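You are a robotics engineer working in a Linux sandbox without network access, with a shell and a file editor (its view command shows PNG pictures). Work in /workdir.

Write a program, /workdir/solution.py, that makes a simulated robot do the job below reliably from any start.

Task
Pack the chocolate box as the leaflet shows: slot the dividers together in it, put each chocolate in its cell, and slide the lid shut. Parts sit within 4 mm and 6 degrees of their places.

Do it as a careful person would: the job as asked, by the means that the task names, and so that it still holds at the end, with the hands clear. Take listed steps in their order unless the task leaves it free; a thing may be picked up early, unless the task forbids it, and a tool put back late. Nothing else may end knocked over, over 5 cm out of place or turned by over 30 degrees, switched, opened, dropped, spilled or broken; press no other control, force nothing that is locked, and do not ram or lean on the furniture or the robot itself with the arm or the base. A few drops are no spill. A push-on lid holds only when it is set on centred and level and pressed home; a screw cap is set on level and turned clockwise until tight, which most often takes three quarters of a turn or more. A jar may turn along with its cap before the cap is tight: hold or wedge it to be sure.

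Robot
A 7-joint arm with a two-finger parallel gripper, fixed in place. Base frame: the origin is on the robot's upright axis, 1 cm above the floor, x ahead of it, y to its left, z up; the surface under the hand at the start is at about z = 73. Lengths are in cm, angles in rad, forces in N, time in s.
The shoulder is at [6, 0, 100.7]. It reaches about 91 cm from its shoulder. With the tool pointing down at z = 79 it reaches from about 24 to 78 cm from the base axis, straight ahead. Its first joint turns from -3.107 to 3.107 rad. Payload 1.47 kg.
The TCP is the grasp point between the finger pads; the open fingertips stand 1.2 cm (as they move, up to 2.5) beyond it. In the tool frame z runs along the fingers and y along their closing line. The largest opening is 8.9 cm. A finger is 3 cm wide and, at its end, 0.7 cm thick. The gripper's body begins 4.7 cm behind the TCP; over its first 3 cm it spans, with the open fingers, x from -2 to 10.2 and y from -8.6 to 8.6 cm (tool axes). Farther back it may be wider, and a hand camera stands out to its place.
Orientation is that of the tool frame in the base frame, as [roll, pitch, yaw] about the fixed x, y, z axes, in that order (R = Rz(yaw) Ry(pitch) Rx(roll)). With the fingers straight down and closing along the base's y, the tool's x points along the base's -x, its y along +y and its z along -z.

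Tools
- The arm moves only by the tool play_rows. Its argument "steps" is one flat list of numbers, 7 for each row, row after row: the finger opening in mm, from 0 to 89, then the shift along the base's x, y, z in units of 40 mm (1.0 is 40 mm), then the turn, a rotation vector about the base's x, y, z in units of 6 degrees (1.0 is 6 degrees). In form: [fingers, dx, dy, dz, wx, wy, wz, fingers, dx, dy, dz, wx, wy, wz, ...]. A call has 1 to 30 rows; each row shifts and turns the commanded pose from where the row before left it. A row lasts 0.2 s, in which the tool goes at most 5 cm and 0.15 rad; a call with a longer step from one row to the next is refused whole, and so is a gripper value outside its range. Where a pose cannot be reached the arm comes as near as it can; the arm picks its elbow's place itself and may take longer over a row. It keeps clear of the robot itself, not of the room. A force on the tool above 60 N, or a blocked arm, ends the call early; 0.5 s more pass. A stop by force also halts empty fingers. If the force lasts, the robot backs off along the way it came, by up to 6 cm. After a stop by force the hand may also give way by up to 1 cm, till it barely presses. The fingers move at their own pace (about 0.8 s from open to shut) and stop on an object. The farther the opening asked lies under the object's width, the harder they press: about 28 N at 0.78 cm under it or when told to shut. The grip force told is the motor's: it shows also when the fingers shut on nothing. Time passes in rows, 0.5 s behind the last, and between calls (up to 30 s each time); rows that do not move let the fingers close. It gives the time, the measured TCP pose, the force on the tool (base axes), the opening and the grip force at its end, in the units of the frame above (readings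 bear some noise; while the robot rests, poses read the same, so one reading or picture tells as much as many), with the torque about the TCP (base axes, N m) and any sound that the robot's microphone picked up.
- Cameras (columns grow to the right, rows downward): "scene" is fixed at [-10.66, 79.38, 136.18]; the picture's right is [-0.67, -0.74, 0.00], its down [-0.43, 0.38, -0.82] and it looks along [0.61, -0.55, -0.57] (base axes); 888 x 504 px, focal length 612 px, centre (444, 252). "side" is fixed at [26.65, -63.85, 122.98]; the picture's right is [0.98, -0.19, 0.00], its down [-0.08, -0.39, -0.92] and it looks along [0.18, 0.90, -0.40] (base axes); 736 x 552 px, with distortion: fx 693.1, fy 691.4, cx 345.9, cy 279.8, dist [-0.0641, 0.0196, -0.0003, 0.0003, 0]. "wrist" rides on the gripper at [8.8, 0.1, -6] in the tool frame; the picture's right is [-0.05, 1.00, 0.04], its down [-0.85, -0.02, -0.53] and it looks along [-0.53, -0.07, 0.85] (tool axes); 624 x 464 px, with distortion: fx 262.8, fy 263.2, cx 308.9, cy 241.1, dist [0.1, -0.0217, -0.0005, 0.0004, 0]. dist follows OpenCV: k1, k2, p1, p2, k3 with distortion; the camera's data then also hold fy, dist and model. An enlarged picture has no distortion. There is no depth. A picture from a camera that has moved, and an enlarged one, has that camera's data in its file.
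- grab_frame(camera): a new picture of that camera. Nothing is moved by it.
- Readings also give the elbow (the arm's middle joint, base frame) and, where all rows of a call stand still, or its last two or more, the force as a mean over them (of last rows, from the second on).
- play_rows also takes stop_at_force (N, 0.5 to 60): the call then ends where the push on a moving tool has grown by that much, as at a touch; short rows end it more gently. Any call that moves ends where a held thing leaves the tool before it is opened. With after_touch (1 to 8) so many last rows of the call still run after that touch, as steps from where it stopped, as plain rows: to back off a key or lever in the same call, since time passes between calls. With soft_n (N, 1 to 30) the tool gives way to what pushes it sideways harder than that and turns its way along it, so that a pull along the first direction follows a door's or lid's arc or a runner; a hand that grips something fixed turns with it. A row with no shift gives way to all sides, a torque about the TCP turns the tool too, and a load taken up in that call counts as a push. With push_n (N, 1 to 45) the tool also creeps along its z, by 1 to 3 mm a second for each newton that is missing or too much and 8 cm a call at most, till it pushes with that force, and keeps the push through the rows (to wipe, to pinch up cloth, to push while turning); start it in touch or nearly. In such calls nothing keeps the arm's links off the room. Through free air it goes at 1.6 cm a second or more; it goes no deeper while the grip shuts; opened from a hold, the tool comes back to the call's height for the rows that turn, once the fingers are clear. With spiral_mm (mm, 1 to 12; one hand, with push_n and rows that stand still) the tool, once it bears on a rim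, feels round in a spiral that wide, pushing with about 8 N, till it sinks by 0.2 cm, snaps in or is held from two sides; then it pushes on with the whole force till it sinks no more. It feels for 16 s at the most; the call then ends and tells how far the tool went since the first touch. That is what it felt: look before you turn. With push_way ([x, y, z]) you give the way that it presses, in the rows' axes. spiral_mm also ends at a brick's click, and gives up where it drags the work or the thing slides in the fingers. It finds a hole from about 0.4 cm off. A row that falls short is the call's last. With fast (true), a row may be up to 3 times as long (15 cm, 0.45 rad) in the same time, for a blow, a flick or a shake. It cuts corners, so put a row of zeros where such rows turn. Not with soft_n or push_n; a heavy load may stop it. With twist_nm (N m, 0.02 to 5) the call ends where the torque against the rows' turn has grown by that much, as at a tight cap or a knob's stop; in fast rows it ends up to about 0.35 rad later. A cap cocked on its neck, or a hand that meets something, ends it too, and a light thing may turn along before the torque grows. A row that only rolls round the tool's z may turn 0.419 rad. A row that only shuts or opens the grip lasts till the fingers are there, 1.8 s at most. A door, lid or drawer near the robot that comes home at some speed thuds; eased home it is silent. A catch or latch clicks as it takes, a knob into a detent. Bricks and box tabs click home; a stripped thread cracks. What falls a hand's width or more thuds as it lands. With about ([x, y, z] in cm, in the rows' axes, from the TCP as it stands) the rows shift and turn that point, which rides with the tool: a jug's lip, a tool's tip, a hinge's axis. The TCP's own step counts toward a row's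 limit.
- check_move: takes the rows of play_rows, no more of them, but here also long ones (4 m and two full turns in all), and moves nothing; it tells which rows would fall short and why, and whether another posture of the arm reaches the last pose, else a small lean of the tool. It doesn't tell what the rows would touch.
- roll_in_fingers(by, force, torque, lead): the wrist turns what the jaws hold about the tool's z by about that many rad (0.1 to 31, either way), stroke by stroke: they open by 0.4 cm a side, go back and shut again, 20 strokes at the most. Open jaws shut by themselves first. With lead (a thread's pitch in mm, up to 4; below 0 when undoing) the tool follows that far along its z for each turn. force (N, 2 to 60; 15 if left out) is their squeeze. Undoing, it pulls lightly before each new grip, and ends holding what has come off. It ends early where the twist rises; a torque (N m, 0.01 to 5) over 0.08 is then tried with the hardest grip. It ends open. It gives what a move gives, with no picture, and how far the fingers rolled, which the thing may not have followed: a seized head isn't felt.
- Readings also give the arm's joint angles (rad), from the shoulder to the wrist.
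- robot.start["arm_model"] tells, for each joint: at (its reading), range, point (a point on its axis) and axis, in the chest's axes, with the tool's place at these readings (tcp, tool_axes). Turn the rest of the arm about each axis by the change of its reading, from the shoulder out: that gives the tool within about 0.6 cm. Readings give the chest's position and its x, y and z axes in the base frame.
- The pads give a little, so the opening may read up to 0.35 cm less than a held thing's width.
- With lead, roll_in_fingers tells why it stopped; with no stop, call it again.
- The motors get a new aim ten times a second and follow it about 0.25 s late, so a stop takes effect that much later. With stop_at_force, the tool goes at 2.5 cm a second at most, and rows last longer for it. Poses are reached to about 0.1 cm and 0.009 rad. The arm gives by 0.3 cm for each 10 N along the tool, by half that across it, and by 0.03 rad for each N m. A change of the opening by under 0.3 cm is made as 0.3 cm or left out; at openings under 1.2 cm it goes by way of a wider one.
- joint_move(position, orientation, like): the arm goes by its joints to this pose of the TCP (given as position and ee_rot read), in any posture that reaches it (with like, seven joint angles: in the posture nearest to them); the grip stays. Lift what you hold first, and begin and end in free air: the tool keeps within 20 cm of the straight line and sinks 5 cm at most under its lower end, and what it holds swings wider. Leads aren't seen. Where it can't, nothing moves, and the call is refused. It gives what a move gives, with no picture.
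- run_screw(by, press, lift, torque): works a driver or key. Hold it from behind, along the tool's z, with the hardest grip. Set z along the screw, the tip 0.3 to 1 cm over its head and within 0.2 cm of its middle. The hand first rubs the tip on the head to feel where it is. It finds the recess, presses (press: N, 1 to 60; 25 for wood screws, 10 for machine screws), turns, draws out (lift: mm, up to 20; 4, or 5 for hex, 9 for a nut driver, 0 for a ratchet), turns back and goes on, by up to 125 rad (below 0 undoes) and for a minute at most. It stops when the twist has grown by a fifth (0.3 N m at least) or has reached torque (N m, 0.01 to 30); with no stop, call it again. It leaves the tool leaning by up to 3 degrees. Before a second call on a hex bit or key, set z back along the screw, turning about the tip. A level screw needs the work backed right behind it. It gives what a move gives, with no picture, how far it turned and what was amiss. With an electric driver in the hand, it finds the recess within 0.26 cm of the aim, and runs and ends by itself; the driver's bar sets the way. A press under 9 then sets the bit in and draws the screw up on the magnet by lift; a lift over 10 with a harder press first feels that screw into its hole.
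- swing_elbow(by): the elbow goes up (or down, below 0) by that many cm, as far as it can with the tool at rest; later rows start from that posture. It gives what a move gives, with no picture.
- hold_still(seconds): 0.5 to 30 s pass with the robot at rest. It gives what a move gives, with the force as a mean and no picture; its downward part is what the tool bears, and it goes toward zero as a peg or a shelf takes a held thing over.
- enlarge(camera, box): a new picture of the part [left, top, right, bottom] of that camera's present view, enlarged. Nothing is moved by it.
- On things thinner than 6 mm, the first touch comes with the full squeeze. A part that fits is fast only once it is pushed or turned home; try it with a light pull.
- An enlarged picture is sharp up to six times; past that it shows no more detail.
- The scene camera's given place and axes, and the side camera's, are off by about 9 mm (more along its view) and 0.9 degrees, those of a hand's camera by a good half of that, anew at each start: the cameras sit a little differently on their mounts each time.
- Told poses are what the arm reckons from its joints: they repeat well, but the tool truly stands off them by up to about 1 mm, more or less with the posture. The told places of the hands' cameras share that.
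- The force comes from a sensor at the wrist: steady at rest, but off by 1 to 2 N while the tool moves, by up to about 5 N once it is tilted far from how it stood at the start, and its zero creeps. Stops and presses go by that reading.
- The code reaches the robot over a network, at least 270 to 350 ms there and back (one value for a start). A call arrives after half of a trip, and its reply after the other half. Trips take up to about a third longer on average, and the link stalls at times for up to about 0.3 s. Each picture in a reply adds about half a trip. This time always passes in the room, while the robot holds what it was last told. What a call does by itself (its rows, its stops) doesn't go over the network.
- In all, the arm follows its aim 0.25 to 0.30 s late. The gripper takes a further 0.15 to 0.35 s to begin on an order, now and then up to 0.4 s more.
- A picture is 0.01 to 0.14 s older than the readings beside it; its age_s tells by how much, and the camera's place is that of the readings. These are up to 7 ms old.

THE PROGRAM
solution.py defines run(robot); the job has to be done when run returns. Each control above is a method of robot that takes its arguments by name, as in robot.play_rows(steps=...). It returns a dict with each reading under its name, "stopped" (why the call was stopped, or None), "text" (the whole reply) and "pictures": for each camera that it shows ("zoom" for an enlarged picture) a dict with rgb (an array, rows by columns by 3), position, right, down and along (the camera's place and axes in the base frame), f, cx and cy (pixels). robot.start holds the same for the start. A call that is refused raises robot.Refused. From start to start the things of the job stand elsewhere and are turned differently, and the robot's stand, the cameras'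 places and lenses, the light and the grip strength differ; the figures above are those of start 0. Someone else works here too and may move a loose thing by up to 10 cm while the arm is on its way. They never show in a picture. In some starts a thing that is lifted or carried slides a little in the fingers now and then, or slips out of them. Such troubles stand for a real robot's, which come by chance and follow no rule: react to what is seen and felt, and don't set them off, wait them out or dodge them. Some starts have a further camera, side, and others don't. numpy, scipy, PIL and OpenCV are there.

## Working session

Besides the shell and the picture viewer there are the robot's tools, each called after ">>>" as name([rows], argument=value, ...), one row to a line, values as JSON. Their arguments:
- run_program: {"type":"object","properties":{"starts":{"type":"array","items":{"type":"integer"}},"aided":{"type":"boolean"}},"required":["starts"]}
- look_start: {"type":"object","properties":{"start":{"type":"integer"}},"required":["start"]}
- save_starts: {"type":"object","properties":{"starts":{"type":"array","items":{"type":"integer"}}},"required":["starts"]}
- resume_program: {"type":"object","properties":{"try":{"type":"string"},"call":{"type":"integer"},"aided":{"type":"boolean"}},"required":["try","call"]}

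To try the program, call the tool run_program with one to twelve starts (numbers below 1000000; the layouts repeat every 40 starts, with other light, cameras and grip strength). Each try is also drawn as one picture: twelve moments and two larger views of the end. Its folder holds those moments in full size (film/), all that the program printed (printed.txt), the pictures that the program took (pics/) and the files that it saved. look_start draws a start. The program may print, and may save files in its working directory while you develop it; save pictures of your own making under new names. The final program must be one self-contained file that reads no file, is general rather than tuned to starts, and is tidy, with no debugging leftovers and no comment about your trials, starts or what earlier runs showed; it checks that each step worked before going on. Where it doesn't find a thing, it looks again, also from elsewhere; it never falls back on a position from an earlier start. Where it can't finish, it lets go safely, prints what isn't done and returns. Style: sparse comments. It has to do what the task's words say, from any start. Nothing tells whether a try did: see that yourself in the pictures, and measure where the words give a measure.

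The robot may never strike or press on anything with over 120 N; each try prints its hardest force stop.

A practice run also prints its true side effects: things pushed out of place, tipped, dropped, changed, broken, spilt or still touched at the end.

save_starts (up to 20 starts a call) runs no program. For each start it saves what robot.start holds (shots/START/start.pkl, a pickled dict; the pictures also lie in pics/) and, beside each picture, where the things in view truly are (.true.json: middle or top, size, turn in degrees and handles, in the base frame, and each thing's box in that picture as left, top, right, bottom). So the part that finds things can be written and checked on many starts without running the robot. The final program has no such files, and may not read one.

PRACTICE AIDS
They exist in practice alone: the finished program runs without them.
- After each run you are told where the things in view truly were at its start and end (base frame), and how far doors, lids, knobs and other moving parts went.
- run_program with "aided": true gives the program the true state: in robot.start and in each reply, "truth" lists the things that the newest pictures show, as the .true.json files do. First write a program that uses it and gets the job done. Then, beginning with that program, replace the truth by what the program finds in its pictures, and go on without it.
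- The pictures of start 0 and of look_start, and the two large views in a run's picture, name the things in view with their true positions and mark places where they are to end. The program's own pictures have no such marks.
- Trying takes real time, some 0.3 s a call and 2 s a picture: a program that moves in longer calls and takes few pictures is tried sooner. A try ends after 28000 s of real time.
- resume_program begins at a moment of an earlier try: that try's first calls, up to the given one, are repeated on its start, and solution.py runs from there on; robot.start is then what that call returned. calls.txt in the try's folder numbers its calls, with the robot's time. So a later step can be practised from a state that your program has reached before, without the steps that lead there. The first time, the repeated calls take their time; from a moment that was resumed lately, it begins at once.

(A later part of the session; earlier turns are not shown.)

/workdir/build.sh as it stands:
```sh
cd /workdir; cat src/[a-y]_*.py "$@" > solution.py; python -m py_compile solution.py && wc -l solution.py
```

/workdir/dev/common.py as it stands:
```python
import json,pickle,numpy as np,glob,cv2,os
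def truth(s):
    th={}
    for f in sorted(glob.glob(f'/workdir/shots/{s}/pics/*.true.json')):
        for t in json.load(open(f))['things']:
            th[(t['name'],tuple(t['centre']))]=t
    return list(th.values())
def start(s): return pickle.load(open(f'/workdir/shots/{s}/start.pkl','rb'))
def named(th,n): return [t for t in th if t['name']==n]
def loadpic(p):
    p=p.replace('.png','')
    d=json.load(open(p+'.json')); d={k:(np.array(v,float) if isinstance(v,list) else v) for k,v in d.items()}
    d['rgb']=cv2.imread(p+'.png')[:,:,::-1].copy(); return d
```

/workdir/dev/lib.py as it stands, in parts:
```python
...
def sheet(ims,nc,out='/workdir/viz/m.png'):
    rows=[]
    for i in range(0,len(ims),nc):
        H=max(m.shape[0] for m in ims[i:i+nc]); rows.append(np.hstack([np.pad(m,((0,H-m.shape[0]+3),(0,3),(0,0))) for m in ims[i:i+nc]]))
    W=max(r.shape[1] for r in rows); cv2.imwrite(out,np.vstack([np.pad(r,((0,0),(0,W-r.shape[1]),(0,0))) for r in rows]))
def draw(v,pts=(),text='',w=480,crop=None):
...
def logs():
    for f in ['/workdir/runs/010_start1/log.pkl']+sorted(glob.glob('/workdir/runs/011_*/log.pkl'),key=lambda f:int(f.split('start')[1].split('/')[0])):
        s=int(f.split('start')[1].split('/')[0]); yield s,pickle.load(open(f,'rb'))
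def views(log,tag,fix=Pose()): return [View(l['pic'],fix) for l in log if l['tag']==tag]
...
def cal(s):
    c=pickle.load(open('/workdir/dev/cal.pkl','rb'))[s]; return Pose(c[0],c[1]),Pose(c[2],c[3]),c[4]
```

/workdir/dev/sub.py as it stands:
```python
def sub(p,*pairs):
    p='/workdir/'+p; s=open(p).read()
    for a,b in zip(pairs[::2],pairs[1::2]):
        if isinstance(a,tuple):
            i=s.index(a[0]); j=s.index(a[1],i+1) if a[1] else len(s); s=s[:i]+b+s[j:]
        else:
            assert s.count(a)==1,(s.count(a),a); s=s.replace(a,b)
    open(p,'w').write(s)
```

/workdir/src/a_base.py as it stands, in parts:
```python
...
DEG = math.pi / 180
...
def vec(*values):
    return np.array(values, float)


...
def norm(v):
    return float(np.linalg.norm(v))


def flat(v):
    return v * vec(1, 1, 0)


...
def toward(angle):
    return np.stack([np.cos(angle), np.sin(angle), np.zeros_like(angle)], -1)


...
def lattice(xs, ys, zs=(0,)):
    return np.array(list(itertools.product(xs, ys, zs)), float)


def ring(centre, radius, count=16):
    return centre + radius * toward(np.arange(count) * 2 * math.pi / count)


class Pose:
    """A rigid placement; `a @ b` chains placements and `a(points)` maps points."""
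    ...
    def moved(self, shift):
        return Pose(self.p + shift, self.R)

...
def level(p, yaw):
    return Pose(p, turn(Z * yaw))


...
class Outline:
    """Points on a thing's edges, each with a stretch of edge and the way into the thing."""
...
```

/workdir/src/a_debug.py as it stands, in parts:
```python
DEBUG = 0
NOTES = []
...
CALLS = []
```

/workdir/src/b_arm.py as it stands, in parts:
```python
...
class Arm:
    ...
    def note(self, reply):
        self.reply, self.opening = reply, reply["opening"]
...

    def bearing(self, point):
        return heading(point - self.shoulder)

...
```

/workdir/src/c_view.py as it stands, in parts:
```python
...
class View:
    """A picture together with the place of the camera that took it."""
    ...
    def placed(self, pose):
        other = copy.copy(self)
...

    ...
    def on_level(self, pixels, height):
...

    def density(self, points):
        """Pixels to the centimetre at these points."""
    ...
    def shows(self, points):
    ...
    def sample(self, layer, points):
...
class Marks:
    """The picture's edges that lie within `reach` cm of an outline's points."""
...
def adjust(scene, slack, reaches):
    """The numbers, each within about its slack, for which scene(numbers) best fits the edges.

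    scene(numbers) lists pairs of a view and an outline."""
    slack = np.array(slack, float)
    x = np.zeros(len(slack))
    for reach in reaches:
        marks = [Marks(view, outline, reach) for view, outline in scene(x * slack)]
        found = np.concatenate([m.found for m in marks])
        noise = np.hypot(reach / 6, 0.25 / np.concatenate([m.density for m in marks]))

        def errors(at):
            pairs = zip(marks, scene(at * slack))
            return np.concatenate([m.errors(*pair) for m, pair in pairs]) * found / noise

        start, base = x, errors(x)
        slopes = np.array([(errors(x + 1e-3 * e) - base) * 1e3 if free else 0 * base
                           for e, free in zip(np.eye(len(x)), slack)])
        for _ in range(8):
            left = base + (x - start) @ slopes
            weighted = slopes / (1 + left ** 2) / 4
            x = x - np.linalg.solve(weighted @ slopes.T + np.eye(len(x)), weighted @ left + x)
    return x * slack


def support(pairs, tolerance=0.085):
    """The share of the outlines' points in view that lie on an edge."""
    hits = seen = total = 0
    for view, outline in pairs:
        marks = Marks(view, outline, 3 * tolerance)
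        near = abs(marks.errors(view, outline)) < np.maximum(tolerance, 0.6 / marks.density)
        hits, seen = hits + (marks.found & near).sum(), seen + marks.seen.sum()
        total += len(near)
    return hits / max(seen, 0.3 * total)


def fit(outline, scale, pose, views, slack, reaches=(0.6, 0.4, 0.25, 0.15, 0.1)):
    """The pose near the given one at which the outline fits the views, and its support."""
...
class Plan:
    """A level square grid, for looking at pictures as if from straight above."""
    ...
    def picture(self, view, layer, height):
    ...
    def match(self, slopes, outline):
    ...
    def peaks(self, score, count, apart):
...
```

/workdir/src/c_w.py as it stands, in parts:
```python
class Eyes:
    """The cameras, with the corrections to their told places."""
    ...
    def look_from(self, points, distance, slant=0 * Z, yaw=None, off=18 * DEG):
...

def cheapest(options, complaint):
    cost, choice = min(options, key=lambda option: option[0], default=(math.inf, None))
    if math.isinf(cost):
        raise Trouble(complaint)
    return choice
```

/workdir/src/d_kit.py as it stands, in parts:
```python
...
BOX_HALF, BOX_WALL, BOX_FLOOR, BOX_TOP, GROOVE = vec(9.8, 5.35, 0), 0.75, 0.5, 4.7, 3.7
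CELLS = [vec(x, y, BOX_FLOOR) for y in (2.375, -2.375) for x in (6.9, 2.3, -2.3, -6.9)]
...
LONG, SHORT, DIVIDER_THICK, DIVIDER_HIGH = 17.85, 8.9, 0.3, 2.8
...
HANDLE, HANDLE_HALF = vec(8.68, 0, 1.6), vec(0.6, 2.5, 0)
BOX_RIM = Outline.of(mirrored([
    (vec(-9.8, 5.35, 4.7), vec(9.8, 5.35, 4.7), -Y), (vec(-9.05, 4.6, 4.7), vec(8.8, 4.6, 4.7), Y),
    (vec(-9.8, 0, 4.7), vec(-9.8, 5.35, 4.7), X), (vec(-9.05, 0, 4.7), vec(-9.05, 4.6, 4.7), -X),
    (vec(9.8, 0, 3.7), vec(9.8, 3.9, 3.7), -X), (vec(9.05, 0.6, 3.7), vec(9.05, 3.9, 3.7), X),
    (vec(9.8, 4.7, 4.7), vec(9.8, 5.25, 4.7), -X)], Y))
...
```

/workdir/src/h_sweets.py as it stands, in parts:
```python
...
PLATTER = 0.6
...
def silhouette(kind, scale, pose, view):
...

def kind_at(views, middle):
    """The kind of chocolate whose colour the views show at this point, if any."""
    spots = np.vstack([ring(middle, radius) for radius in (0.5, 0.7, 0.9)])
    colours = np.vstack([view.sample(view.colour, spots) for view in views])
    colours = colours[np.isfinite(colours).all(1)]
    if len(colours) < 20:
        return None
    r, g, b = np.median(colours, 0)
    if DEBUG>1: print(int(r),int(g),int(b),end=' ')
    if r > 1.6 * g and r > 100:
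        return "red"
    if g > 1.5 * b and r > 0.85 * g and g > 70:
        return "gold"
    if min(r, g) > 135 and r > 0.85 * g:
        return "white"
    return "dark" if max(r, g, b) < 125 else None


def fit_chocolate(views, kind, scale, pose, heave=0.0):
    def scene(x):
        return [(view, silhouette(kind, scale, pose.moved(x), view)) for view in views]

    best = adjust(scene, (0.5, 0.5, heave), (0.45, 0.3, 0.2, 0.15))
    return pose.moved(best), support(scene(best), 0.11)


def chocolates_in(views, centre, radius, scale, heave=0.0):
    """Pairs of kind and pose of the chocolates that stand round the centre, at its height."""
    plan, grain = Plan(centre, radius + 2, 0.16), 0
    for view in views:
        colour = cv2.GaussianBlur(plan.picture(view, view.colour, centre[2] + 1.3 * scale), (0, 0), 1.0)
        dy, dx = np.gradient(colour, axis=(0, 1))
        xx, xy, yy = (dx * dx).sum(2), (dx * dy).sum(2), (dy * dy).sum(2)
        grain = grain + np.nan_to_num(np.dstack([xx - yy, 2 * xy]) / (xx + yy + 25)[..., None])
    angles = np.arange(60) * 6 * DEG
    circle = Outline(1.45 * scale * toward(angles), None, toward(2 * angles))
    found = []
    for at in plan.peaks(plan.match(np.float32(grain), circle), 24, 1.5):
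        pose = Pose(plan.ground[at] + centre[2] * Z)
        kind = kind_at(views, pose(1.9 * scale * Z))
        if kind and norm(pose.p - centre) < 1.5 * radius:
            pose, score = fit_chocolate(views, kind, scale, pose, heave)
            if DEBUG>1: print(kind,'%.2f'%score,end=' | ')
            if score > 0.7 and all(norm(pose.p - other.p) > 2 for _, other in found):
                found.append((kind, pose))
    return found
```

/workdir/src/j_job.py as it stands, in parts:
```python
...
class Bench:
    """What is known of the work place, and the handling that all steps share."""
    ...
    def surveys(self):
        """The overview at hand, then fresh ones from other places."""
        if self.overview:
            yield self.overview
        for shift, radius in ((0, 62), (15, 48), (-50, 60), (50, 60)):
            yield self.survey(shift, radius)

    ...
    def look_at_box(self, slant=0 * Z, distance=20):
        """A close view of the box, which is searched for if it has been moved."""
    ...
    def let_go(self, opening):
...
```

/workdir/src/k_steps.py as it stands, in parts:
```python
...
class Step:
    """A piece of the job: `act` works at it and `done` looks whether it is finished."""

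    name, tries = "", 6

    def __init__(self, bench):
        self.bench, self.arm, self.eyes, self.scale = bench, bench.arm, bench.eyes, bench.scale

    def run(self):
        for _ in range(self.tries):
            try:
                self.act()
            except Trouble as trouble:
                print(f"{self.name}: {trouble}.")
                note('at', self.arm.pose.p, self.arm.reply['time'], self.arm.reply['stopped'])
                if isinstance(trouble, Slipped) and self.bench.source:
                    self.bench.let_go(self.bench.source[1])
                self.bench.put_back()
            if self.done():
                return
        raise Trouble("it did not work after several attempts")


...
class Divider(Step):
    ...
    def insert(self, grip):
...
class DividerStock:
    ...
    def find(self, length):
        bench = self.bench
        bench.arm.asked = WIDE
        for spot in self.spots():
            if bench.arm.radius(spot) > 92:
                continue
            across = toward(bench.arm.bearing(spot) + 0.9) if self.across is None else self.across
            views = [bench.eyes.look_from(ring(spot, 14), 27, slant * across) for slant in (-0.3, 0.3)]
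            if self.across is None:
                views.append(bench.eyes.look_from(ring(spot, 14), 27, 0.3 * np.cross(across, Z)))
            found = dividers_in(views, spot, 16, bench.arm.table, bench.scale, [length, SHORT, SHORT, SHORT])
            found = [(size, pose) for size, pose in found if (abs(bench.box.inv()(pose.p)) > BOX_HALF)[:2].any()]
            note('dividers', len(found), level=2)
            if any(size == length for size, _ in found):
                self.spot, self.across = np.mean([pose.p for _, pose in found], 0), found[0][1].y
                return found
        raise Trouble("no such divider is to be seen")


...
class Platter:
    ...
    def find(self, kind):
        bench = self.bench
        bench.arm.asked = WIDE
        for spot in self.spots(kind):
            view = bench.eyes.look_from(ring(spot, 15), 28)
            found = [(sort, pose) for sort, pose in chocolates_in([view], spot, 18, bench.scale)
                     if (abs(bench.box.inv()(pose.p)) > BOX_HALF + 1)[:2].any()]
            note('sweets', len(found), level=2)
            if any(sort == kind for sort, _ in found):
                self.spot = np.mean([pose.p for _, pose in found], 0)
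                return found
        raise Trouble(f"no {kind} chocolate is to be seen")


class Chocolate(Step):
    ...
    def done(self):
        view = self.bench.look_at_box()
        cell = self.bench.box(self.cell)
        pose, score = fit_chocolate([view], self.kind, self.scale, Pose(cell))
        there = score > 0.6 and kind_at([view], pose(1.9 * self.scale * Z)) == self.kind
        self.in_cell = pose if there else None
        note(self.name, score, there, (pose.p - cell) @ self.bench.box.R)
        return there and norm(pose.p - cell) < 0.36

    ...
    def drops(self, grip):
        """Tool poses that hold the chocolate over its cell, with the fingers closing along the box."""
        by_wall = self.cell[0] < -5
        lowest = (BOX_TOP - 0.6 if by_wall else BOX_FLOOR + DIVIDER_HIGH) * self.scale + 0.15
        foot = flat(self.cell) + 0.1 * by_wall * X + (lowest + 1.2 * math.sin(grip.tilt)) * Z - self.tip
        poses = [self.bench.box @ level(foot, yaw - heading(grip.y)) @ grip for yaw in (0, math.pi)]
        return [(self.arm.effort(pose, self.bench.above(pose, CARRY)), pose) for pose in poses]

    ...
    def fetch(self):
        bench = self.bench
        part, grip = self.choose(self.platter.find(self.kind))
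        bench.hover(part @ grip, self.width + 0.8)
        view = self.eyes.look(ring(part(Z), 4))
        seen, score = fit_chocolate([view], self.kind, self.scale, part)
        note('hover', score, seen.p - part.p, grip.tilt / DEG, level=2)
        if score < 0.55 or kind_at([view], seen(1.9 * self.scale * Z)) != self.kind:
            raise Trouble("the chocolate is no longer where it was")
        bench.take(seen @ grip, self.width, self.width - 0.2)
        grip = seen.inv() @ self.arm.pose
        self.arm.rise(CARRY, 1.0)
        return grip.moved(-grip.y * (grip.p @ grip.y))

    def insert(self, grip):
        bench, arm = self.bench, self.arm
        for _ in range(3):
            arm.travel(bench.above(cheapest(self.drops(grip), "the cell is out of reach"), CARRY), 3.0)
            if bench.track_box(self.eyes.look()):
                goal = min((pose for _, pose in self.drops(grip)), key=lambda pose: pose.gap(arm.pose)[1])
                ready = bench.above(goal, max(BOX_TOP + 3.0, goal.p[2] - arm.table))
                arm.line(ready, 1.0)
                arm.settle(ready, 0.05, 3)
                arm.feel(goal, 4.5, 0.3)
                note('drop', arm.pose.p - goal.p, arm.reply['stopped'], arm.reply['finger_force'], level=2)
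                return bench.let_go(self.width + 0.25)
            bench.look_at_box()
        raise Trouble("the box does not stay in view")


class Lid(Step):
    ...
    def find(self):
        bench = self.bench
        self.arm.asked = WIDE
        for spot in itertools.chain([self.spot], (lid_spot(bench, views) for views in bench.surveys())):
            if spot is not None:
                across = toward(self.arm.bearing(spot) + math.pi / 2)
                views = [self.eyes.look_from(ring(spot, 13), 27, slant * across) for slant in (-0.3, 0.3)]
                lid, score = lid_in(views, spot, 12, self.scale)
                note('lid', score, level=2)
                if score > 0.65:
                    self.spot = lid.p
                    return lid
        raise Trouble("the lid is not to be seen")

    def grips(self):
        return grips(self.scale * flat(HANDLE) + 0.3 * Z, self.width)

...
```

```bash
cd /workdir
python - <<'E'
import sys; sys.path.insert(0,'dev')
from sub import sub
sub('src/k_steps.py',
"return grips(self.scale * flat(HANDLE) + 0.3 * Z, self.width)","return grips(self.scale * flat(HANDLE) + 0.3 * Z, self.width, (math.pi / 2, -math.pi / 2))",
"self.width, self.width - 0.2)","self.width, self.width - 0.4)",
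"let_go(self.width + 0.25)","let_go(self.width + 1.2)",
("        by_wall =","        poses = [self.bench.box @ level(foot"),"""        rim = BOX_TOP if self.cell[0] < -5 else GROOVE if self.cell[0] > 5 else BOX_FLOOR + DIVIDER_HIGH
        foot = flat(self.cell) + (rim * self.scale + 0.12 + 1.2 * math.sin(grip.tilt)) * Z - self.tip
""",
"""        view = self.bench.look_at_box()
        cell = self.bench.box(self.cell)""","""        view = self.bench.look_at_box(flat(self.cell) / 20)
        cell = self.bench.box(self.cell)""",
"note(self.name, score, there, (pose.p - cell) @ self.bench.box.R)","note(self.name, score, there, (pose.p - cell) @ self.bench.box.R, level=2 if there and norm(pose.p - cell) < 0.25 else 1)")
sub('src/h_sweets.py',("    if r > 1.6 * g and","def fit_choc"),"""    if r > 1.6 * g and r > 100 or r > 2.1 * g and r > 50:
        return "red"
    if g > 1.5 * b and r > 0.85 * g and g > 70 or g > 2 * b and g > 35:
        return "gold"
    if min(r, g) > 125 and r > 0.85 * g:
        return "white"
    return "dark" if max(r, g, b) < 125 else None


""")
sub('src/j_job.py',"(-50, 60), (50, 60)","(-35, 60), (35, 60)")
E
cat > exp/spy.py <<'E'


import pickle, traceback, sys
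real_run = run
LOOKS, BENCH = [], []
class Spy:
    def __init__(s, robot): s.r = robot; s.start = robot.start; s.Refused = robot.Refused
    def __getattr__(s, name):
        def call(**k):
            r = getattr(s.r, name)(**k)
            CALLS.append(dict({a: b for a, b in r.items() if a != 'pictures'}, name=name, args=k))
            return r
        return call
def _init(self, robot, old=Bench.__init__):
    old(self, robot); BENCH.append(self)
Bench.__init__ = _init
def _look(self, points=None, name='wrist', old=Eyes.look):
    v = old(self, points, name); b = BENCH[0]; f = sys._getframe(1); tags = []; step = ''
    while f:
        tags.append(f.f_code.co_qualname)
        if isinstance(f.f_locals.get('self'), Step): step = f.f_locals['self'].name
        f = f.f_back
    pr = lambda p: p and (p.p, p.R)
    LOOKS.append(dict(call=len(CALLS), cam=name, tags=tags[:7], step=step, pose=pr(v.pose), hidden=cv2.imencode('.png', v.hidden)[1], box=pr(b.box), scale=b.scale,
                      tool=pr(b.arm.pose), table=b.arm.table, kinds=b.kinds, fix={k: pr(p) for k, p in self.correction.items()}, leaflet=b.arm.leaflet and (pr(b.arm.leaflet[0]), b.arm.leaflet[1])))
    return v
Eyes.look = _look
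def run(robot):
    try: real_run(Spy(robot))
    except Exception: print(traceback.format_exc()[-900:])
    open('notes.txt', 'w').write('\n'.join(NOTES) + '\n'); pickle.dump(CALLS, open('calls.pkl', 'wb')); pickle.dump(LOOKS, open('looks.pkl', 'wb'))
E
cat >> dev/lib.py <<'E'
class L: pass
def looks(pat,tag='',cam=None):
    for d in sorted(sum([glob.glob('/workdir/runs/%s*/looks.pkl'%p if 'start' not in p else '/workdir/runs/%s/looks.pkl'%p) for p in pat.split(',')],[])):
        d=d[:-10]; C=pickle.load(open(d+'/calls.pkl','rb')); K=pickle.load(open(d+'/looks.pkl','rb'))
        P=sorted([p for p in glob.glob(d+'/pics/*.png')],key=lambda p:int(os.path.basename(p).split('_')[0]))[-len(K):]
        for k,p in zip(K,P):
            if all(any(t in x for x in k['tags']) for t in tag.split('+')) and cam in (None,k['cam']):
                l=L(); l.__dict__.update(k); l.run=d.split('/')[-1]; l.path=p
                l.view=View(loadpic(p)).placed(Pose(*k['pose'])); l.view.hidden=cv2.imdecode(k['hidden'],0)
                l.box=k['box'] and Pose(*k['box']); l.tool=Pose(*k['tool']); l.truth=C[k['call']-1].get('truth',[]); yield l
E
bash build.sh exp/spy.py
```

```text
1576 solution.py
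```

>>> run_program(starts=[1,22,0,3], aided=true)

```text
start 1: the program ran to its end; ended at 853 s after 447 calls; force stops 0; side effects: none; picture: runs/018_start1/film.png
truly, at the start (base frame, cm): chocolate box middle [50.6, 44.2, 75.8], turned 20.0 degrees; long divider middle [23.2, 67.3, 75.4], turned 39.0 degrees; short divider middle [25.6, 62.1, 75.4], turned -157.0 degrees; short divider middle [27.5, 57.3, 75.4], turned -152.0 degrees; short divider middle [27.3, 53.5, 75.4], turned -161.0 degrees; dark chocolate truffle middle [65.3, 13.4, 75.3], turned 28.0 degrees; gold foil praline middle [61.7, 18.6, 75.5], turned 67.0 degrees; white chocolate praline middle [58.3, 10.8, 75.1], turned -162.0 degrees; red foil praline middle [56.9, 14.7, 75.2], turned 118.0 degrees; white chocolate praline middle [66.4, 9.1, 75.1], turned 108.0 degrees; red foil praline middle [56.8, 23.7, 75.2], turned -135.0 degrees; dark chocolate truffle middle [60.9, 4.6, 75.3], turned 105.0 degrees; gold foil praline middle [53.7, 17.7, 75.5], turned 60.0 degrees; sliding lid middle [73.5, 23.6, 75.7], turned 110.0 degrees; chocolate platter middle [60.0, 13.9, 73.8], turned -51.0 degrees
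truly, at the end (base frame, cm): chocolate box middle [50.7, 44.6, 75.8], turned -50.0 degrees; long divider middle [50.7, 44.6, 75.3], turned -50.0 degrees; short divider middle [47.8, 48.0, 75.3], turned -140.0 degrees; short divider middle [50.7, 44.6, 75.3], turned -140.0 degrees; short divider middle [53.5, 41.2, 75.3], turned -140.0 degrees; dark chocolate truffle middle [50.4, 41.4, 75.2], turned 111.0 degrees; gold foil praline middle [51.0, 47.7, 75.4], turned 90.0 degrees; white chocolate praline middle [53.8, 44.3, 75.0], turned -140.0 degrees; red foil praline middle [56.9, 40.9, 77.3], turned -157.0 degrees; white chocolate praline middle [66.4, 9.1, 75.1], turned 108.0 degrees; red foil praline middle [56.7, 40.9, 75.1], turned -126.0 degrees; dark chocolate truffle middle [48.2, 51.2, 75.2], turned 148.0 degrees; gold foil praline middle [53.1, 37.9, 75.4], turned 84.0 degrees; sliding lid middle [73.5, 23.6, 75.7], turned 110.0 degrees; divider block middle [26.3, 60.4, 74.2], turned -67.0 degrees; chocolate platter middle [60.0, 13.9, 73.8], turned -51.0 degrees
#20 calibration 0.99 18.84 [50.51 44.23 73.54] 20.03 [-0.08 0.003 -0.52]
#24 moving box [0.02 -0.010 0.000] -70.04 0.70
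#140 Chocolate 1 (red) 0.39 False [-0.16 0.24 0.000]
Chocolate 7 (red): no red chocolate is to be seen.
#281 at [-2.11 53.37 114.28] 541.90 None
#283 Chocolate 7 (red) 0.18 False [0.39 -0.006 0.000]
Chocolate 7 (red): no red chocolate is to be seen.
#315 at [-2.08 53.38 114.29] 604.70 None
#317 Chocolate 7 (red) 0.18 False [0.28 -0.09 0.000]
Chocolate 7 (red): no red chocolate is to be seen.
#347 at [-2.09 53.43 114.29] 664.40 None
#349 Chocolate 7 (red) 0.21 False [0.37 -0.15 0.000]
Chocolate 7 (red): no red chocolate is to be seen.
#380 at [-2.12 53.37 114.24] 725.50 None
#382 Chocolate 7 (red) 0.29 False [0.36 -0.34 0.000]
Chocolate 7 (red): no red chocolate is to be seen.
#412 at [-2.00 53.35 114.32] 785.20 None
#414 Chocolate 7 (red) 0.39 False [0.34 -0.42 0.000]
Chocolate 7 (red): no red chocolate is to be seen.
#445 at [-2.12 53.33 114.27] 846.20 None
#447 Chocolate 7 (red) 0.25 False [0.37 -0.39 0.000]
Not done from this step on. Chocolate 7 (red): it did not work after several attempts.

start 22: the program ran to its end; ended at 481 s after 255 calls; force stops 0; side effects: none; picture: runs/018_start22/film.png
truly, at the start (base frame, cm): chocolate box middle [43.9, 43.6, 76.4], turned -51.0 degrees; long divider middle [16.0, 46.2, 76.0], turned 73.0 degrees; short divider middle [17.1, 43.9, 76.0], turned -112.0 degrees; short divider middle [18.5, 41.4, 76.0], turned -103.0 degrees; short divider middle [24.1, 41.1, 76.0], turned -112.0 degrees; dark chocolate truffle middle [33.0, 19.0, 76.0], turned 20.0 degrees; gold foil praline middle [41.6, 12.8, 76.1], turned -79.0 degrees; white chocolate praline middle [36.7, 15.8, 75.8], turned -150.0 degrees; red foil praline middle [47.2, 6.7, 75.9], turned 103.0 degrees; white chocolate praline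 middle [49.1, 17.0, 75.8], turned -28.0 degrees; red foil praline middle [52.4, 11.8, 75.9], turned 98.0 degrees; dark chocolate truffle middle [43.7, 19.1, 76.0], turned 52.0 degrees; gold foil praline middle [36.7, 23.6, 76.1], turned -79.0 degrees; sliding lid middle [60.9, 29.3, 76.0], turned -150.0 degrees; chocolate platter middle [43.4, 16.7, 74.4], turned -39.0 degrees
truly, at the end (base frame, cm): chocolate box middle [44.3, 43.8, 76.4], turned -52.0 degrees; long divider middle [44.3, 43.8, 75.9], turned -52.0 degrees; short divider middle [41.5, 47.4, 75.9], turned -141.0 degrees; short divider middle [44.2, 43.8, 75.9], turned -142.0 degrees; short divider middle [47.1, 40.2, 75.9], turned -142.0 degrees; dark chocolate truffle middle [33.0, 19.0, 76.0], turned 20.0 degrees; gold foil praline middle [41.6, 12.8, 76.1], turned -79.0 degrees; white chocolate praline middle [36.7, 15.8, 75.8], turned -150.0 degrees; red foil praline middle [50.4, 39.9, 78.0], turned 127.0 degrees; white chocolate praline middle [49.1, 17.0, 75.8], turned -28.0 degrees; red foil praline middle [50.4, 40.0, 75.7], turned 132.0 degrees; dark chocolate truffle middle [43.7, 19.1, 76.0], turned 52.0 degrees; gold foil praline middle [36.7, 23.6, 76.1], turned -79.0 degrees; sliding lid middle [60.9, 29.3, 76.0], turned -150.0 degrees; chocolate platter middle [43.4, 16.7, 74.4], turned -39.0 degrees; lid rest middle [61.6, 27.1, 74.7], turned -67.0 degrees
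#19 calibration 0.96 19.36 [43.88 43.62 74.05] -50.94 [0.11 -0.20 -0.48]
Chocolate 1 (red): the chocolate is no longer where it was.
#115 at [52.40 11.85 82.89] 226.70 None
#118 Chocolate 1 (red) 0.07 False [0.28 0.36 -0.001]
#136 Chocolate 1 (red) 1.00 False [-0.04 0.03 -0.000]
#154 Chocolate 1 (red) 0.71 False [-0.11 0.006 -0.000]
Chocolate 1 (red): no red chocolate is to be seen.
#188 at [-10.65 51.58 115.26] 354.60 None
#190 Chocolate 1 (red) 0.71 False [-0.13 -0.03 0.000]
Chocolate 1 (red): no red chocolate is to be seen.
#220 at [-10.65 51.62 115.28] 413.50 None
#222 Chocolate 1 (red) 0.68 False [-0.12 0.03 -0.000]
Chocolate 1 (red): no red chocolate is to be seen.
#253 at [-10.62 51.67 115.22] 473.90 None
#255 Chocolate 1 (red) 0.71 False [-0.14 -0.04 0.000]
Not done from this step on. Chocolate 1 (red): it did not work after several attempts.

start 0: the program ran to its end; ended at 299 s after 154 calls; force stops 0; side effects: none; picture: runs/018_start0/film.png
truly, at the start (base frame, cm): chocolate box middle [47.6, 33.3, 75.4], turned 92.0 degrees; long divider middle [27.9, 48.8, 75.0], turned 26.0 degrees; short divider middle [27.7, 46.5, 75.0], turned -147.0 degrees; short divider middle [29.8, 43.3, 75.0], turned -147.0 degrees; short divider middle [31.8, 40.1, 75.0], turned -147.0 degrees; dark chocolate truffle middle [46.1, 3.8, 74.9], turned 101.0 degrees; gold foil praline middle [49.3, 0.5, 75.1], turned -51.0 degrees; white chocolate praline middle [52.4, -5.0, 74.7], turned -31.0 degrees; red foil praline middle [52.6, 4.4, 74.8], turned 17.0 degrees; white chocolate praline middle [57.8, -9.4, 74.7], turned 179.0 degrees; red foil praline middle [62.0, -6.0, 74.8], turned -158.0 degrees; dark chocolate truffle middle [50.7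, 8.0, 74.9], turned -112.0 degrees; gold foil praline middle [59.4, -2.1, 75.1], turned -102.0 degrees; sliding lid middle [69.9, 14.8, 75.0], turned 11.0 degrees; divider block middle [28.7, 44.9, 73.8], turned -57.0 degrees
truly, at the end (base frame, cm): chocolate box middle [47.8, 33.7, 75.4], turned 122.0 degrees; long divider middle [47.8, 33.7, 74.9], turned 122.0 degrees; short divider middle [39.8, 40.5, 74.4], turned -148.0 degrees; short divider middle [45.4, 37.6, 74.9], turned -148.0 degrees; short divider middle [47.9, 33.7, 74.9], turned -148.0 degrees; dark chocolate truffle middle [46.1, 3.8, 74.9], turned 101.0 degrees; gold foil praline middle [49.3, 0.5, 75.1], turned -51.0 degrees; white chocolate praline middle [52.4, -5.0, 74.7], turned -31.0 degrees; red foil praline middle [52.6, 4.4, 74.8], turned 17.0 degrees; white chocolate praline middle [57.8, -9.4, 74.7], turned 179.0 degrees; red foil praline middle [62.0, -6.0, 74.8], turned -158.0 degrees; dark chocolate truffle middle [50.7, 8.0, 74.9], turned -112.0 degrees; gold foil praline middle [59.4, -2.1, 75.1], turned -102.0 degrees; sliding lid middle [69.9, 14.8, 75.0], turned 11.0 degrees; divider block middle [28.7, 44.9, 73.8], turned -57.0 degrees; chocolate box leaflet middle [65.7, 56.0, 85.3], turned -68.0 degrees
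#19 calibration 0.96 19.46 [47.52 33.33 72.93] 92.03 [0.40 0.35 0.17]
#23 moving box [-0.000 -0.010 -0.001] 29.99 0.70
Short divider 2: the part slipped out of the fingers.
#94 at [41.62 35.17 83.39] 185.80 stopped in row 8: the held thing left the tool; the commanded pose is now the measured one
Short divider 3: no divider can be gripped.
#122 at [29.01 39.60 94.47] 236.30 None
Short divider 3: no divider can be gripped.
#128 at [32.70 40.11 94.13] 247.90 None
Short divider 3: no divider can be gripped.
#134 at [32.76 39.99 94.06] 259.20 None
Short divider 3: no divider can be gripped.
#140 at [32.74 40.10 94.07] 270.60 None
Short divider 3: no divider can be gripped.
#146 at [32.68 40.08 94.09] 282.10 None
Short divider 3: no divider can be gripped.
#152 at [32.77 40.12 94.05] 293.40 None
Not done from this step on. Short divider 3: it did not work after several attempts.

start 3: the program ran to its end; ended at 808 s after 400 calls; force stops 0; side effects: none; picture: runs/018_start3/film.png
truly, at the start (base frame, cm): chocolate box middle [36.4, 55.0, 75.2], turned -125.0 degrees; long divider middle [15.1, 70.7, 74.4], turned 34.0 degrees; short divider middle [21.4, 68.9, 74.9], turned -143.0 degrees; short divider middle [24.3, 65.2, 74.9], turned -144.0 degrees; short divider middle [24.6, 62.6, 74.9], turned -142.0 degrees; dark chocolate truffle middle [43.0, 29.0, 74.9], turned 148.0 degrees; gold foil praline middle [35.2, 34.5, 75.0], turned 59.0 degrees; white chocolate praline middle [39.7, 32.1, 74.6], turned 180.0 degrees; red foil praline middle [48.1, 23.2, 74.7], turned -14.0 degrees; white chocolate praline middle [49.0, 32.2, 74.6], turned -116.0 degrees; red foil praline middle [52.2, 28.8, 74.7], turned 100.0 degrees; dark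 chocolate truffle middle [45.3, 35.6, 74.9], turned -49.0 degrees; gold foil praline middle [38.7, 38.1, 75.0], turned -15.0 degrees; sliding lid middle [64.6, 35.3, 75.0], turned -37.0 degrees; chocolate platter middle [44.4, 30.8, 73.3], turned -45.0 degrees
truly, at the end (base frame, cm): chocolate box middle [36.2, 54.7, 75.2], turned -125.0 degrees; long divider middle [36.2, 54.7, 74.8], turned 55.0 degrees; short divider middle [33.8, 51.2, 74.8], turned 145.0 degrees; short divider middle [38.7, 58.3, 74.8], turned -35.0 degrees; short divider middle [36.2, 54.7, 74.8], turned 145.0 degrees; dark chocolate truffle middle [33.2, 54.2, 74.7], turned 128.0 degrees; gold foil praline middle [30.6, 50.4, 74.9], turned -33.0 degrees; white chocolate praline middle [39.7, 32.1, 74.6], turned 180.0 degrees; red foil praline middle [34.3, 48.2, 74.6], turned -76.0 degrees; white chocolate praline middle [36.9, 51.7, 74.5], turned -138.0 degrees; red foil praline middle [35.7, 57.7, 74.6], turned 39.0 degrees; dark chocolate truffle middle [41.8, 58.7, 74.7], turned 50.0 degrees; gold foil praline middle [39.4, 55.2, 74.9], turned -97.0 degrees; sliding lid middle [64.6, 35.3, 75.0], turned -37.0 degrees; divider block middle [23.3, 66.6, 73.7], turned -54.0 degrees; chocolate platter middle [44.4, 30.8, 73.3], turned -45.0 degrees
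#20 calibration 0.96 18.41 [36.33 54.97 73.05] -125.03 [0.24 0.07 -0.22]
#195 Chocolate 5 (gold) 1.00 True [0.30 0.09 0.001]
#228 Chocolate 7 (red) 0.39 False [-0.22 -0.22 -0.000]
Chocolate 7 (red): no red chocolate is to be seen.
#261 at [-20.98 46.41 113.69] 540.00 None
#264 Chocolate 7 (red) 0.39 False [-0.15 -0.27 -0.000]
Chocolate 7 (red): no red chocolate is to be seen.
#296 at [-20.96 46.38 113.66] 605.80 None
#299 Chocolate 7 (red) 0.25 False [-0.14 -0.10 -0.000]
Chocolate 7 (red): no red chocolate is to be seen.
#329 at [-21.03 46.36 113.65] 669.60 None
#332 Chocolate 7 (red) 0.32 False [-0.12 -0.16 -0.000]
Chocolate 7 (red): no red chocolate is to be seen.
#362 at [-20.96 46.36 113.63] 733.70 None
#365 Chocolate 7 (red) 0.36 False [-0.16 -0.19 -0.000]
Chocolate 7 (red): no red chocolate is to be seen.
#397 at [-20.94 46.35 113.65] 799.40 None
#400 Chocolate 7 (red) 0.43 False [-0.17 -0.20 -0.000]
Not done from this step on. Chocolate 7 (red): it did not work after several attempts.
```

```bash
cd /workdir/dev; cat > t_cell.py <<'E'
from lib import *
ims=[];seen=set()
for l in looks(sys.argv[1],'Chocolate.done'):
    i=int(l.step.split()[1])-1; kind=l.kinds[i]; v=l.view
    box,_=fit(BOX_RIM,l.scale,l.box,[v],(0.5,0.5,0.1,0,0,0.04)); cell=box(l.scale*CELLS[i])
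    t=[t for t in l.truth if ('praline' in t['name'] or 'truffle' in t['name']) and norm(flat(np.array(t['centre'])-cell))<1.5]
    key=l.run,i,len(t)
    if key in seen: continue
    seen.add(key)
    pose,score=fit_chocolate([v],kind,l.scale,Pose(cell))
    c=np.nanmedian(v.sample(v.colour,np.vstack([ring(pose(1.9*Z),r) for r in (.5,.7,.9)])),0).astype(int)
    ims.append(draw(v,[silhouette(kind,l.scale,pose,v).points],'%.2f %d,%d,%d'%(score,*c),180,ring(cell+2*Z,3)))
sheet(ims,8)
E
python t_cell.py 018
```

```text
(no output)
```

View /workdir/viz/m.png

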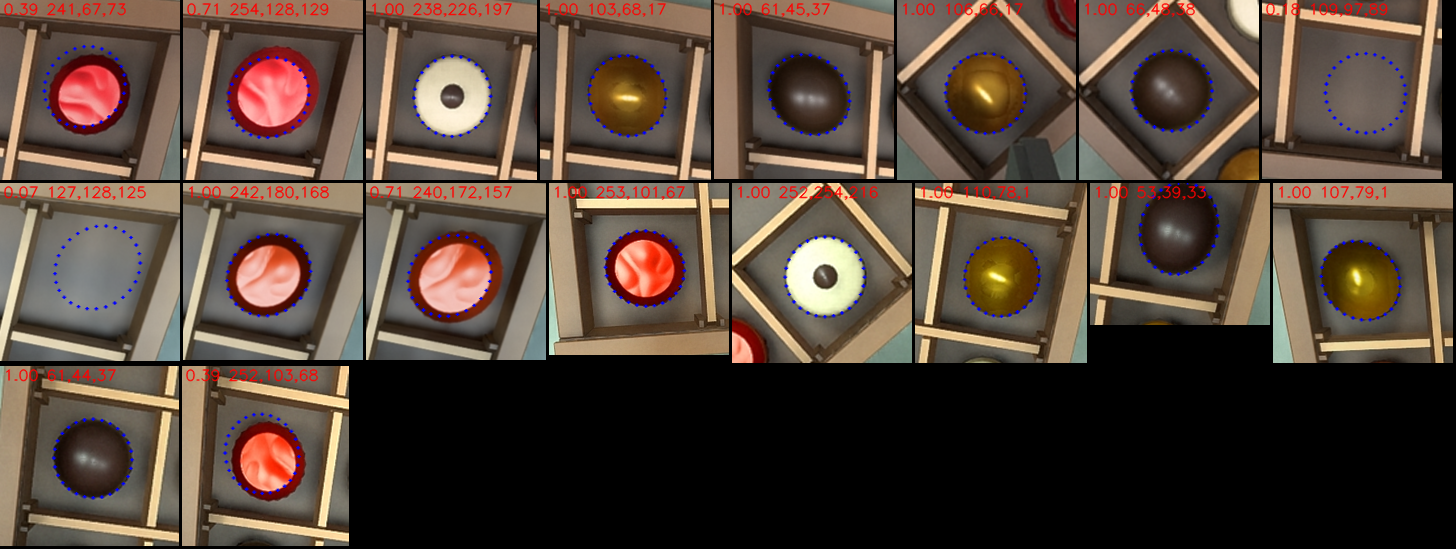

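```bash
cd /workdir; python - <<'E'
import sys; sys.path.insert(0,'dev')
from sub import sub
sub('src/h_sweets.py',("def kind_at(","def chocolates_in"),'''def kind_at(views, pose, scale):
    """The kind of chocolate whose colour the views show at this place, if any."""
    spots = np.vstack([pose(scale * ring(1.85 * Z, radius)) for radius in (0.6, 0.85, 1.1, 1.2)])
    colours = np.vstack([view.sample(view.colour, spots) for view in views])
    r, g, b = colours = colours[np.isfinite(colours).all(1)].T
    if len(r) < 25:
        return None
    bright = colours.max(0)
    vivid, yellowness = 1 - (colours.min(0) + 5) / (bright + 5), (g - b) / np.maximum(r - b, 1)
    shares = {"red": np.mean((vivid > 0.55) & (yellowness < 0.32) & (r > 55)) / 0.2,
              "gold": np.mean((vivid > 0.5) & (yellowness > 0.42) & (r > 0.85 * g) & (g > 45)) / 0.35,
              "white": np.mean((vivid < 0.3) & (g > 135) & (r > 0.85 * g)) / 0.6,
              "dark": np.mean((vivid < 0.55) & (bright < 125)) / 0.7}
    if DEBUG > 1: print(vec(*shares.values()))
    kind = max(shares, key=shares.get)
    return kind if shares[kind] > 1 else None


def edge_strength(view, outline, shifts):
    """For each shift of the outline, how much of it lies on a change of colour."""
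    step = max(0.07, 1 / view.density(outline.points[0])) * outline.inward
    inner, outer = (view.sample(view.colour, outline.points + side * step + shifts[:, None]) for side in (1, -1))
    change = np.nan_to_num(np.linalg.norm(inner - outer, axis=2))
    return (change / (change + 15)).mean(1)


def fit_chocolate(views, kind, scale, pose, heave=0.0, reach=0.7):
    """A chocolate's pose near the given one, and its support."""
    def scene(x):
        return [(view, silhouette(kind, scale, pose.moved(x), view)) for view in views]

    steps = np.linspace(-reach, reach, 17)
    shifts = lattice(steps, steps, np.arange(-heave, heave + 0.01, 0.2))
    pose = pose.moved(shifts[sum(edge_strength(*pair, shifts) for pair in scene(0)).argmax()])
    best = adjust(scene, (0.2, 0.2, heave / 2), (0.2, 0.15))
    return pose.moved(best), support(scene(best), 0.1, 0.2)


''',("def chocolates_in",""),'''def chocolates_in(views, centre, radius, scale, heave=0.0):
    """Pairs of kind and pose of the chocolates that stand round the centre, at about its height."""
    plan, grain = Plan(centre, radius + 2, 0.16), 0
    for view in views:
        colour = cv2.GaussianBlur(plan.picture(view, view.colour, centre[2] + 1.3 * scale), (0, 0), 1.0)
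        dy, dx = np.gradient(colour, axis=(0, 1))
        xx, xy, yy = (dx * dx).sum(2), (dx * dy).sum(2), (dy * dy).sum(2)
        grain = grain + np.nan_to_num(np.dstack([xx - yy, 2 * xy]) / (xx + yy + 25)[..., None])
    angles = np.arange(60) * 6 * DEG
    circle = Outline(1.45 * scale * toward(angles), None, toward(2 * angles))
    found = []
    for at in plan.peaks(plan.match(np.float32(grain), circle), 24, 1.5):
        pose = Pose(plan.ground[at] + centre[2] * Z)
        kind = kind_at(views, pose, scale)
        if kind and norm(pose.p - centre) < 1.5 * radius:
            pose, score = fit_chocolate(views, kind, scale, pose, heave)
            if DEBUG>1: print(kind,'%.2f'%score,end=' | ')
            if score > 0.7 and kind_at(views, pose, scale) == kind and all(norm(pose.p - other.p) > 2 for _, other in found):
                found.append((kind, pose))
    return found


''')
sub('src/c_view.py',"def support(pairs, tolerance=0.085):","def support(pairs, tolerance=0.085, reach=0.25):","Marks(view, outline, 3 * tolerance)","Marks(view, outline, reach)")
sub('src/k_steps.py',"kind_at([view], pose(1.9 * self.scale * Z))","kind_at([view], pose, self.scale)","kind_at([view], seen(1.9 * self.scale * Z))","kind_at([view], seen, self.scale)")
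E
cd dev; cat > t_choc.py <<'E'
from lib import *
def chocs(T): return [(t['name'].split()[0],vec(*t['centre'][:2],t['foot_top_z'][0])) for t in T if 'praline' in t['name'] or 'truffle' in t['name']]
def ev(found,T):
    errs=[];miss=[]
    for k,p in T:
        m=[q.p-p for kk,q in found if kk==k and norm(q.p-p)<1.5]
        (errs if m else miss).append(m[0] if m else k)
    e=np.array(errs).reshape(-1,3)
    return 'miss %s false %s xy %.2f z %.2f..%.2f'%(miss,[k for k,q in found if not any(k==kk and norm(q.p-p)<1.5 for kk,p in T)],np.linalg.norm(e[:,:2],axis=1).max(initial=0),e[:,2].min(initial=9),e[:,2].max(initial=-9))
if __name__=='__main__':
  for s,log in logs():
    fix,box,sc=cal(s); T=chocs(truth(s)); c=np.mean([p for _,p in T],0); c[2]=box.p[2]+.6*sc
    V=views(log,'choc',fix); t0=time.time()
    a=ev(chocolates_in(V,c,18,sc,.8),T); t0=time.time()-t0
    ov=[p for v in views(log,'survey',fix) for p in chocolates_in([v],v.on_level([v.centre*(1,.8)],c[2])[0],34,sc)]
    print(s,len(V),'%.1fs'%t0,a,'| survey',ev(ov,T).split('xy')[0])
E
python t_choc.py; cat > t_cell2.py <<'E'
from t_choc import *
seen=set();R={0:[],1:[],2:[]}
for l in looks(sys.argv[1],'Chocolate.done'):
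    i=int(l.step.split()[1])-1; kind=l.kinds[i]; v=l.view
    box,_=fit(BOX_RIM,l.scale,l.box,[v],(0.5,0.5,0.1,0,0,0.04)); cell=box(l.scale*CELLS[i])
    t=[p for k,p in chocs(l.truth) if norm(flat(p-cell))<1.5]
    pose,score=fit_chocolate([v],kind,l.scale,Pose(cell))
    R[len(t)].append('%s:%s %.2f %.2f'%(kind[0],(kind_at([v],pose,l.scale) or '-')[0],score,norm(flat(pose.p-t[0])) if t else 0))
for k in R: print(k,' | '.join(R[k]))
E
python t_cell2.py 018
```

```text
1 2 0.6s miss [] false [] xy 0.08 z -0.11..0.02 | survey miss ['white'] false [] 
2 2 0.5s miss [] false [] xy 0.08 z -0.05..0.16 | survey miss [] false [] 
4 2 0.5s miss [] false [] xy 0.08 z -0.04..0.14 | survey miss ['white'] false [] 
5 2 0.4s miss [] false [] xy 0.09 z -0.15..0.04 | survey miss ['white', 'white', 'dark'] false [] 
18 2 0.6s miss [] false [] xy 0.13 z -0.06..0.04 | survey miss ['gold'] false [] 
20 2 0.6s miss [] false [] xy 0.08 z 0.04..0.18 | survey miss [] false [] 
21 2 0.5s miss [] false [] xy 0.12 z -0.15..-0.02 | survey miss ['white'] false [] 
26 2 0.6s miss [] false [] xy 0.09 z -0.16..-0.03 | survey miss ['white', 'white'] false ['dark'] 
29 2 0.5s miss [] false [] xy 0.10 z -0.05..0.11 | survey miss ['white'] false [] 
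31 2 0.5s miss [] false [] xy 0.08 z -0.11..0.07 | survey miss ['white', 'dark'] false [] 
36 2 0.6s miss [] false [] xy 0.18 z -0.08..0.10 | survey miss [] false [] 
39 2 0.6s miss [] false ['dark'] xy 0.08 z -0.12..0.02 | survey miss ['white'] false [] 
0 r:d 0.32 0.00 | r:d 0.39 0.00 | r:d 0.39 0.00 | r:d 0.36 0.00 | r:d 0.36 0.00 | r:d 0.46 0.00 | r:- 0.32 0.00
1 r:r 1.00 0.04 | w:w 1.00 0.05 | g:g 1.00 0.05 | d:- 1.00 0.08 | g:g 1.00 0.04 | d:- 1.00 0.06 | r:r 1.00 0.05 | r:r 1.00 0.06 | w:w 1.00 0.04 | g:g 1.00 0.07 | d:d 1.00 0.01 | g:g 1.00 0.02 | d:d 1.00 0.08 | r:r 1.00 0.05 | r:r 1.00 0.07 | r:r 1.00 0.08 | r:r 1.00 0.08 | r:r 1.00 0.08 | r:r 1.00 0.08
2 r:r 0.68 0.25 | r:r 0.71 0.22 | r:r 0.68 0.22 | r:r 0.68 0.24 | r:r 0.79 0.25
```

```bash
cd /workdir/dev; cat > /tmp/t.py <<'E'
from t_choc import *
import lib
lib.DEBUG=2
for l in looks('018','Chocolate.done'):
    i=int(l.step.split()[1])-1; kind=l.kinds[i]; v=l.view
    cell=l.box(l.scale*CELLS[i])
    pose,score=fit_chocolate([v],kind,l.scale,Pose(cell))
    if score>.9: print(l.run,kind,end=' '); kind_at([v],pose,l.scale)
lib.DEBUG=0
for s,log in logs():
    if s!=39: continue
    fix,box,sc=cal(s); T=chocs(truth(s)); c=np.mean([p for _,p in T],0); c[2]=box.p[2]+.6*sc
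    V=views(log,'choc',fix); F=chocolates_in(V,c,18,sc,.8)
    print([(k,round(fit_chocolate(V,k,sc,p,.2)[1],2)) for k,p in F])
    sheet([draw(v,[silhouette(k,sc,p,v).points for k,p in F],'',600) for v in V],2)
E
PYTHONPATH=$PYTHONPATH:. python /tmp/t.py
```

```text
018_start1 red [4.219 0.    0.    0.   ]
018_start1 white [0.    0.    1.667 0.   ]
018_start1 gold [0.    2.455 0.    0.   ]
018_start1 dark [0.    0.    0.    0.893]
018_start1 gold [0.    2.009 0.    0.   ]
018_start1 dark [0.    0.    0.    0.915]
018_start22 red [2.969 0.    0.417 0.   ]
018_start3 red [4.141 0.    0.026 0.   ]
018_start3 white [0.    0.    1.667 0.   ]
018_start3 gold [0.    2.812 0.    0.   ]
018_start3 dark [0.    0.    0.    1.205]
018_start3 gold [0.    2.098 0.    0.   ]
018_start3 dark [0.   0.   0.   1.25]
018_start3 red [4.141 0.    0.    0.   ]
018_start3 red [4.609 0.    0.    0.   ]
018_start3 red [4.609 0.    0.    0.   ]
018_start3 red [4.609 0.    0.    0.   ]
018_start3 red [4.609 0.    0.    0.   ]
018_start3 red [4.609 0.    0.    0.   ]
[('gold', 1.0), ('red', 1.0), ('red', 1.0), ('gold', 0.98), ('dark', 1.0), ('dark', 1.0), ('white', 0.98), ('white', 0.95), ('dark', 0.81)]
```

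View /workdir/viz/m.png

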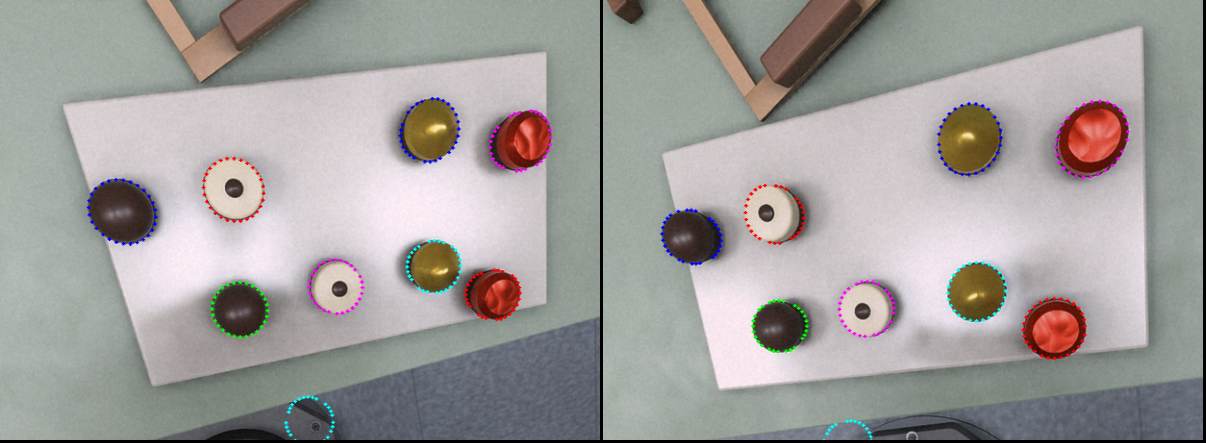

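```bash
cd /workdir; python - <<'E'
import sys; sys.path.insert(0,'dev')
from sub import sub
sub('src/h_sweets.py','np.mean((vivid < 0.55) & (bright < 125)) / 0.7','np.mean((vivid < 0.7) & (bright < 125) & (r > 0.95 * b)) / 0.7',
"""            if score > 0.7 and kind_at(views, pose, scale) == kind and all(norm(pose.p - other.p) > 2 for _, other in found):
""","""            whole = all(view.shows(ring(pose(Z), 1.5)).all() for view in views)
            new = all(norm(pose.p - other.p) > 2 for _, other in found)
            if score > 0.7 and whole and new and kind_at(views, pose, scale) == kind:
""")
sub('src/c_w.py',"""

def cheapest(""","""
    def look_twice(self, spot, radius, distance=27, across=None):
        \"\"\"Two views of a spot from either side, which together show heights.\"\"\"
        across = toward(self.arm.bearing(spot) + math.pi / 2) if across is None else across
        nearer = math.copysign(0.3, across @ (self.arm.pose.p - spot))
        return [self.look_from(ring(spot, radius), distance, slant * across) for slant in (nearer, -nearer)]


def cheapest(""")
sub('src/k_steps.py',"""            view = bench.eyes.look_from(ring(spot, 15), 28)
            found = [(sort, pose) for sort, pose in chocolates_in([view], spot, 18, bench.scale)""",
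"""            spot = flat(spot) + (bench.arm.table + PLATTER * bench.scale) * Z
            views = bench.eyes.look_twice(spot, 17, 29)
            found = [(sort, pose) for sort, pose in chocolates_in(views, spot, 18, bench.scale, 0.8)""",
("                across = toward(self.arm.bearing(spot) + math.pi / 2)","                lid, score = lid_in"),"                views = self.eyes.look_twice(spot, 13)\n",
"views = [bench.eyes.look_from(ring(spot, 14), 27, slant * across) for slant in (-0.3, 0.3)]","views = bench.eyes.look_twice(spot, 14, across=across)",
'name, tries = "", 6','name, tries = "", 4')
E
bash build.sh exp/spy.py
```

```text
1596 solution.py
```

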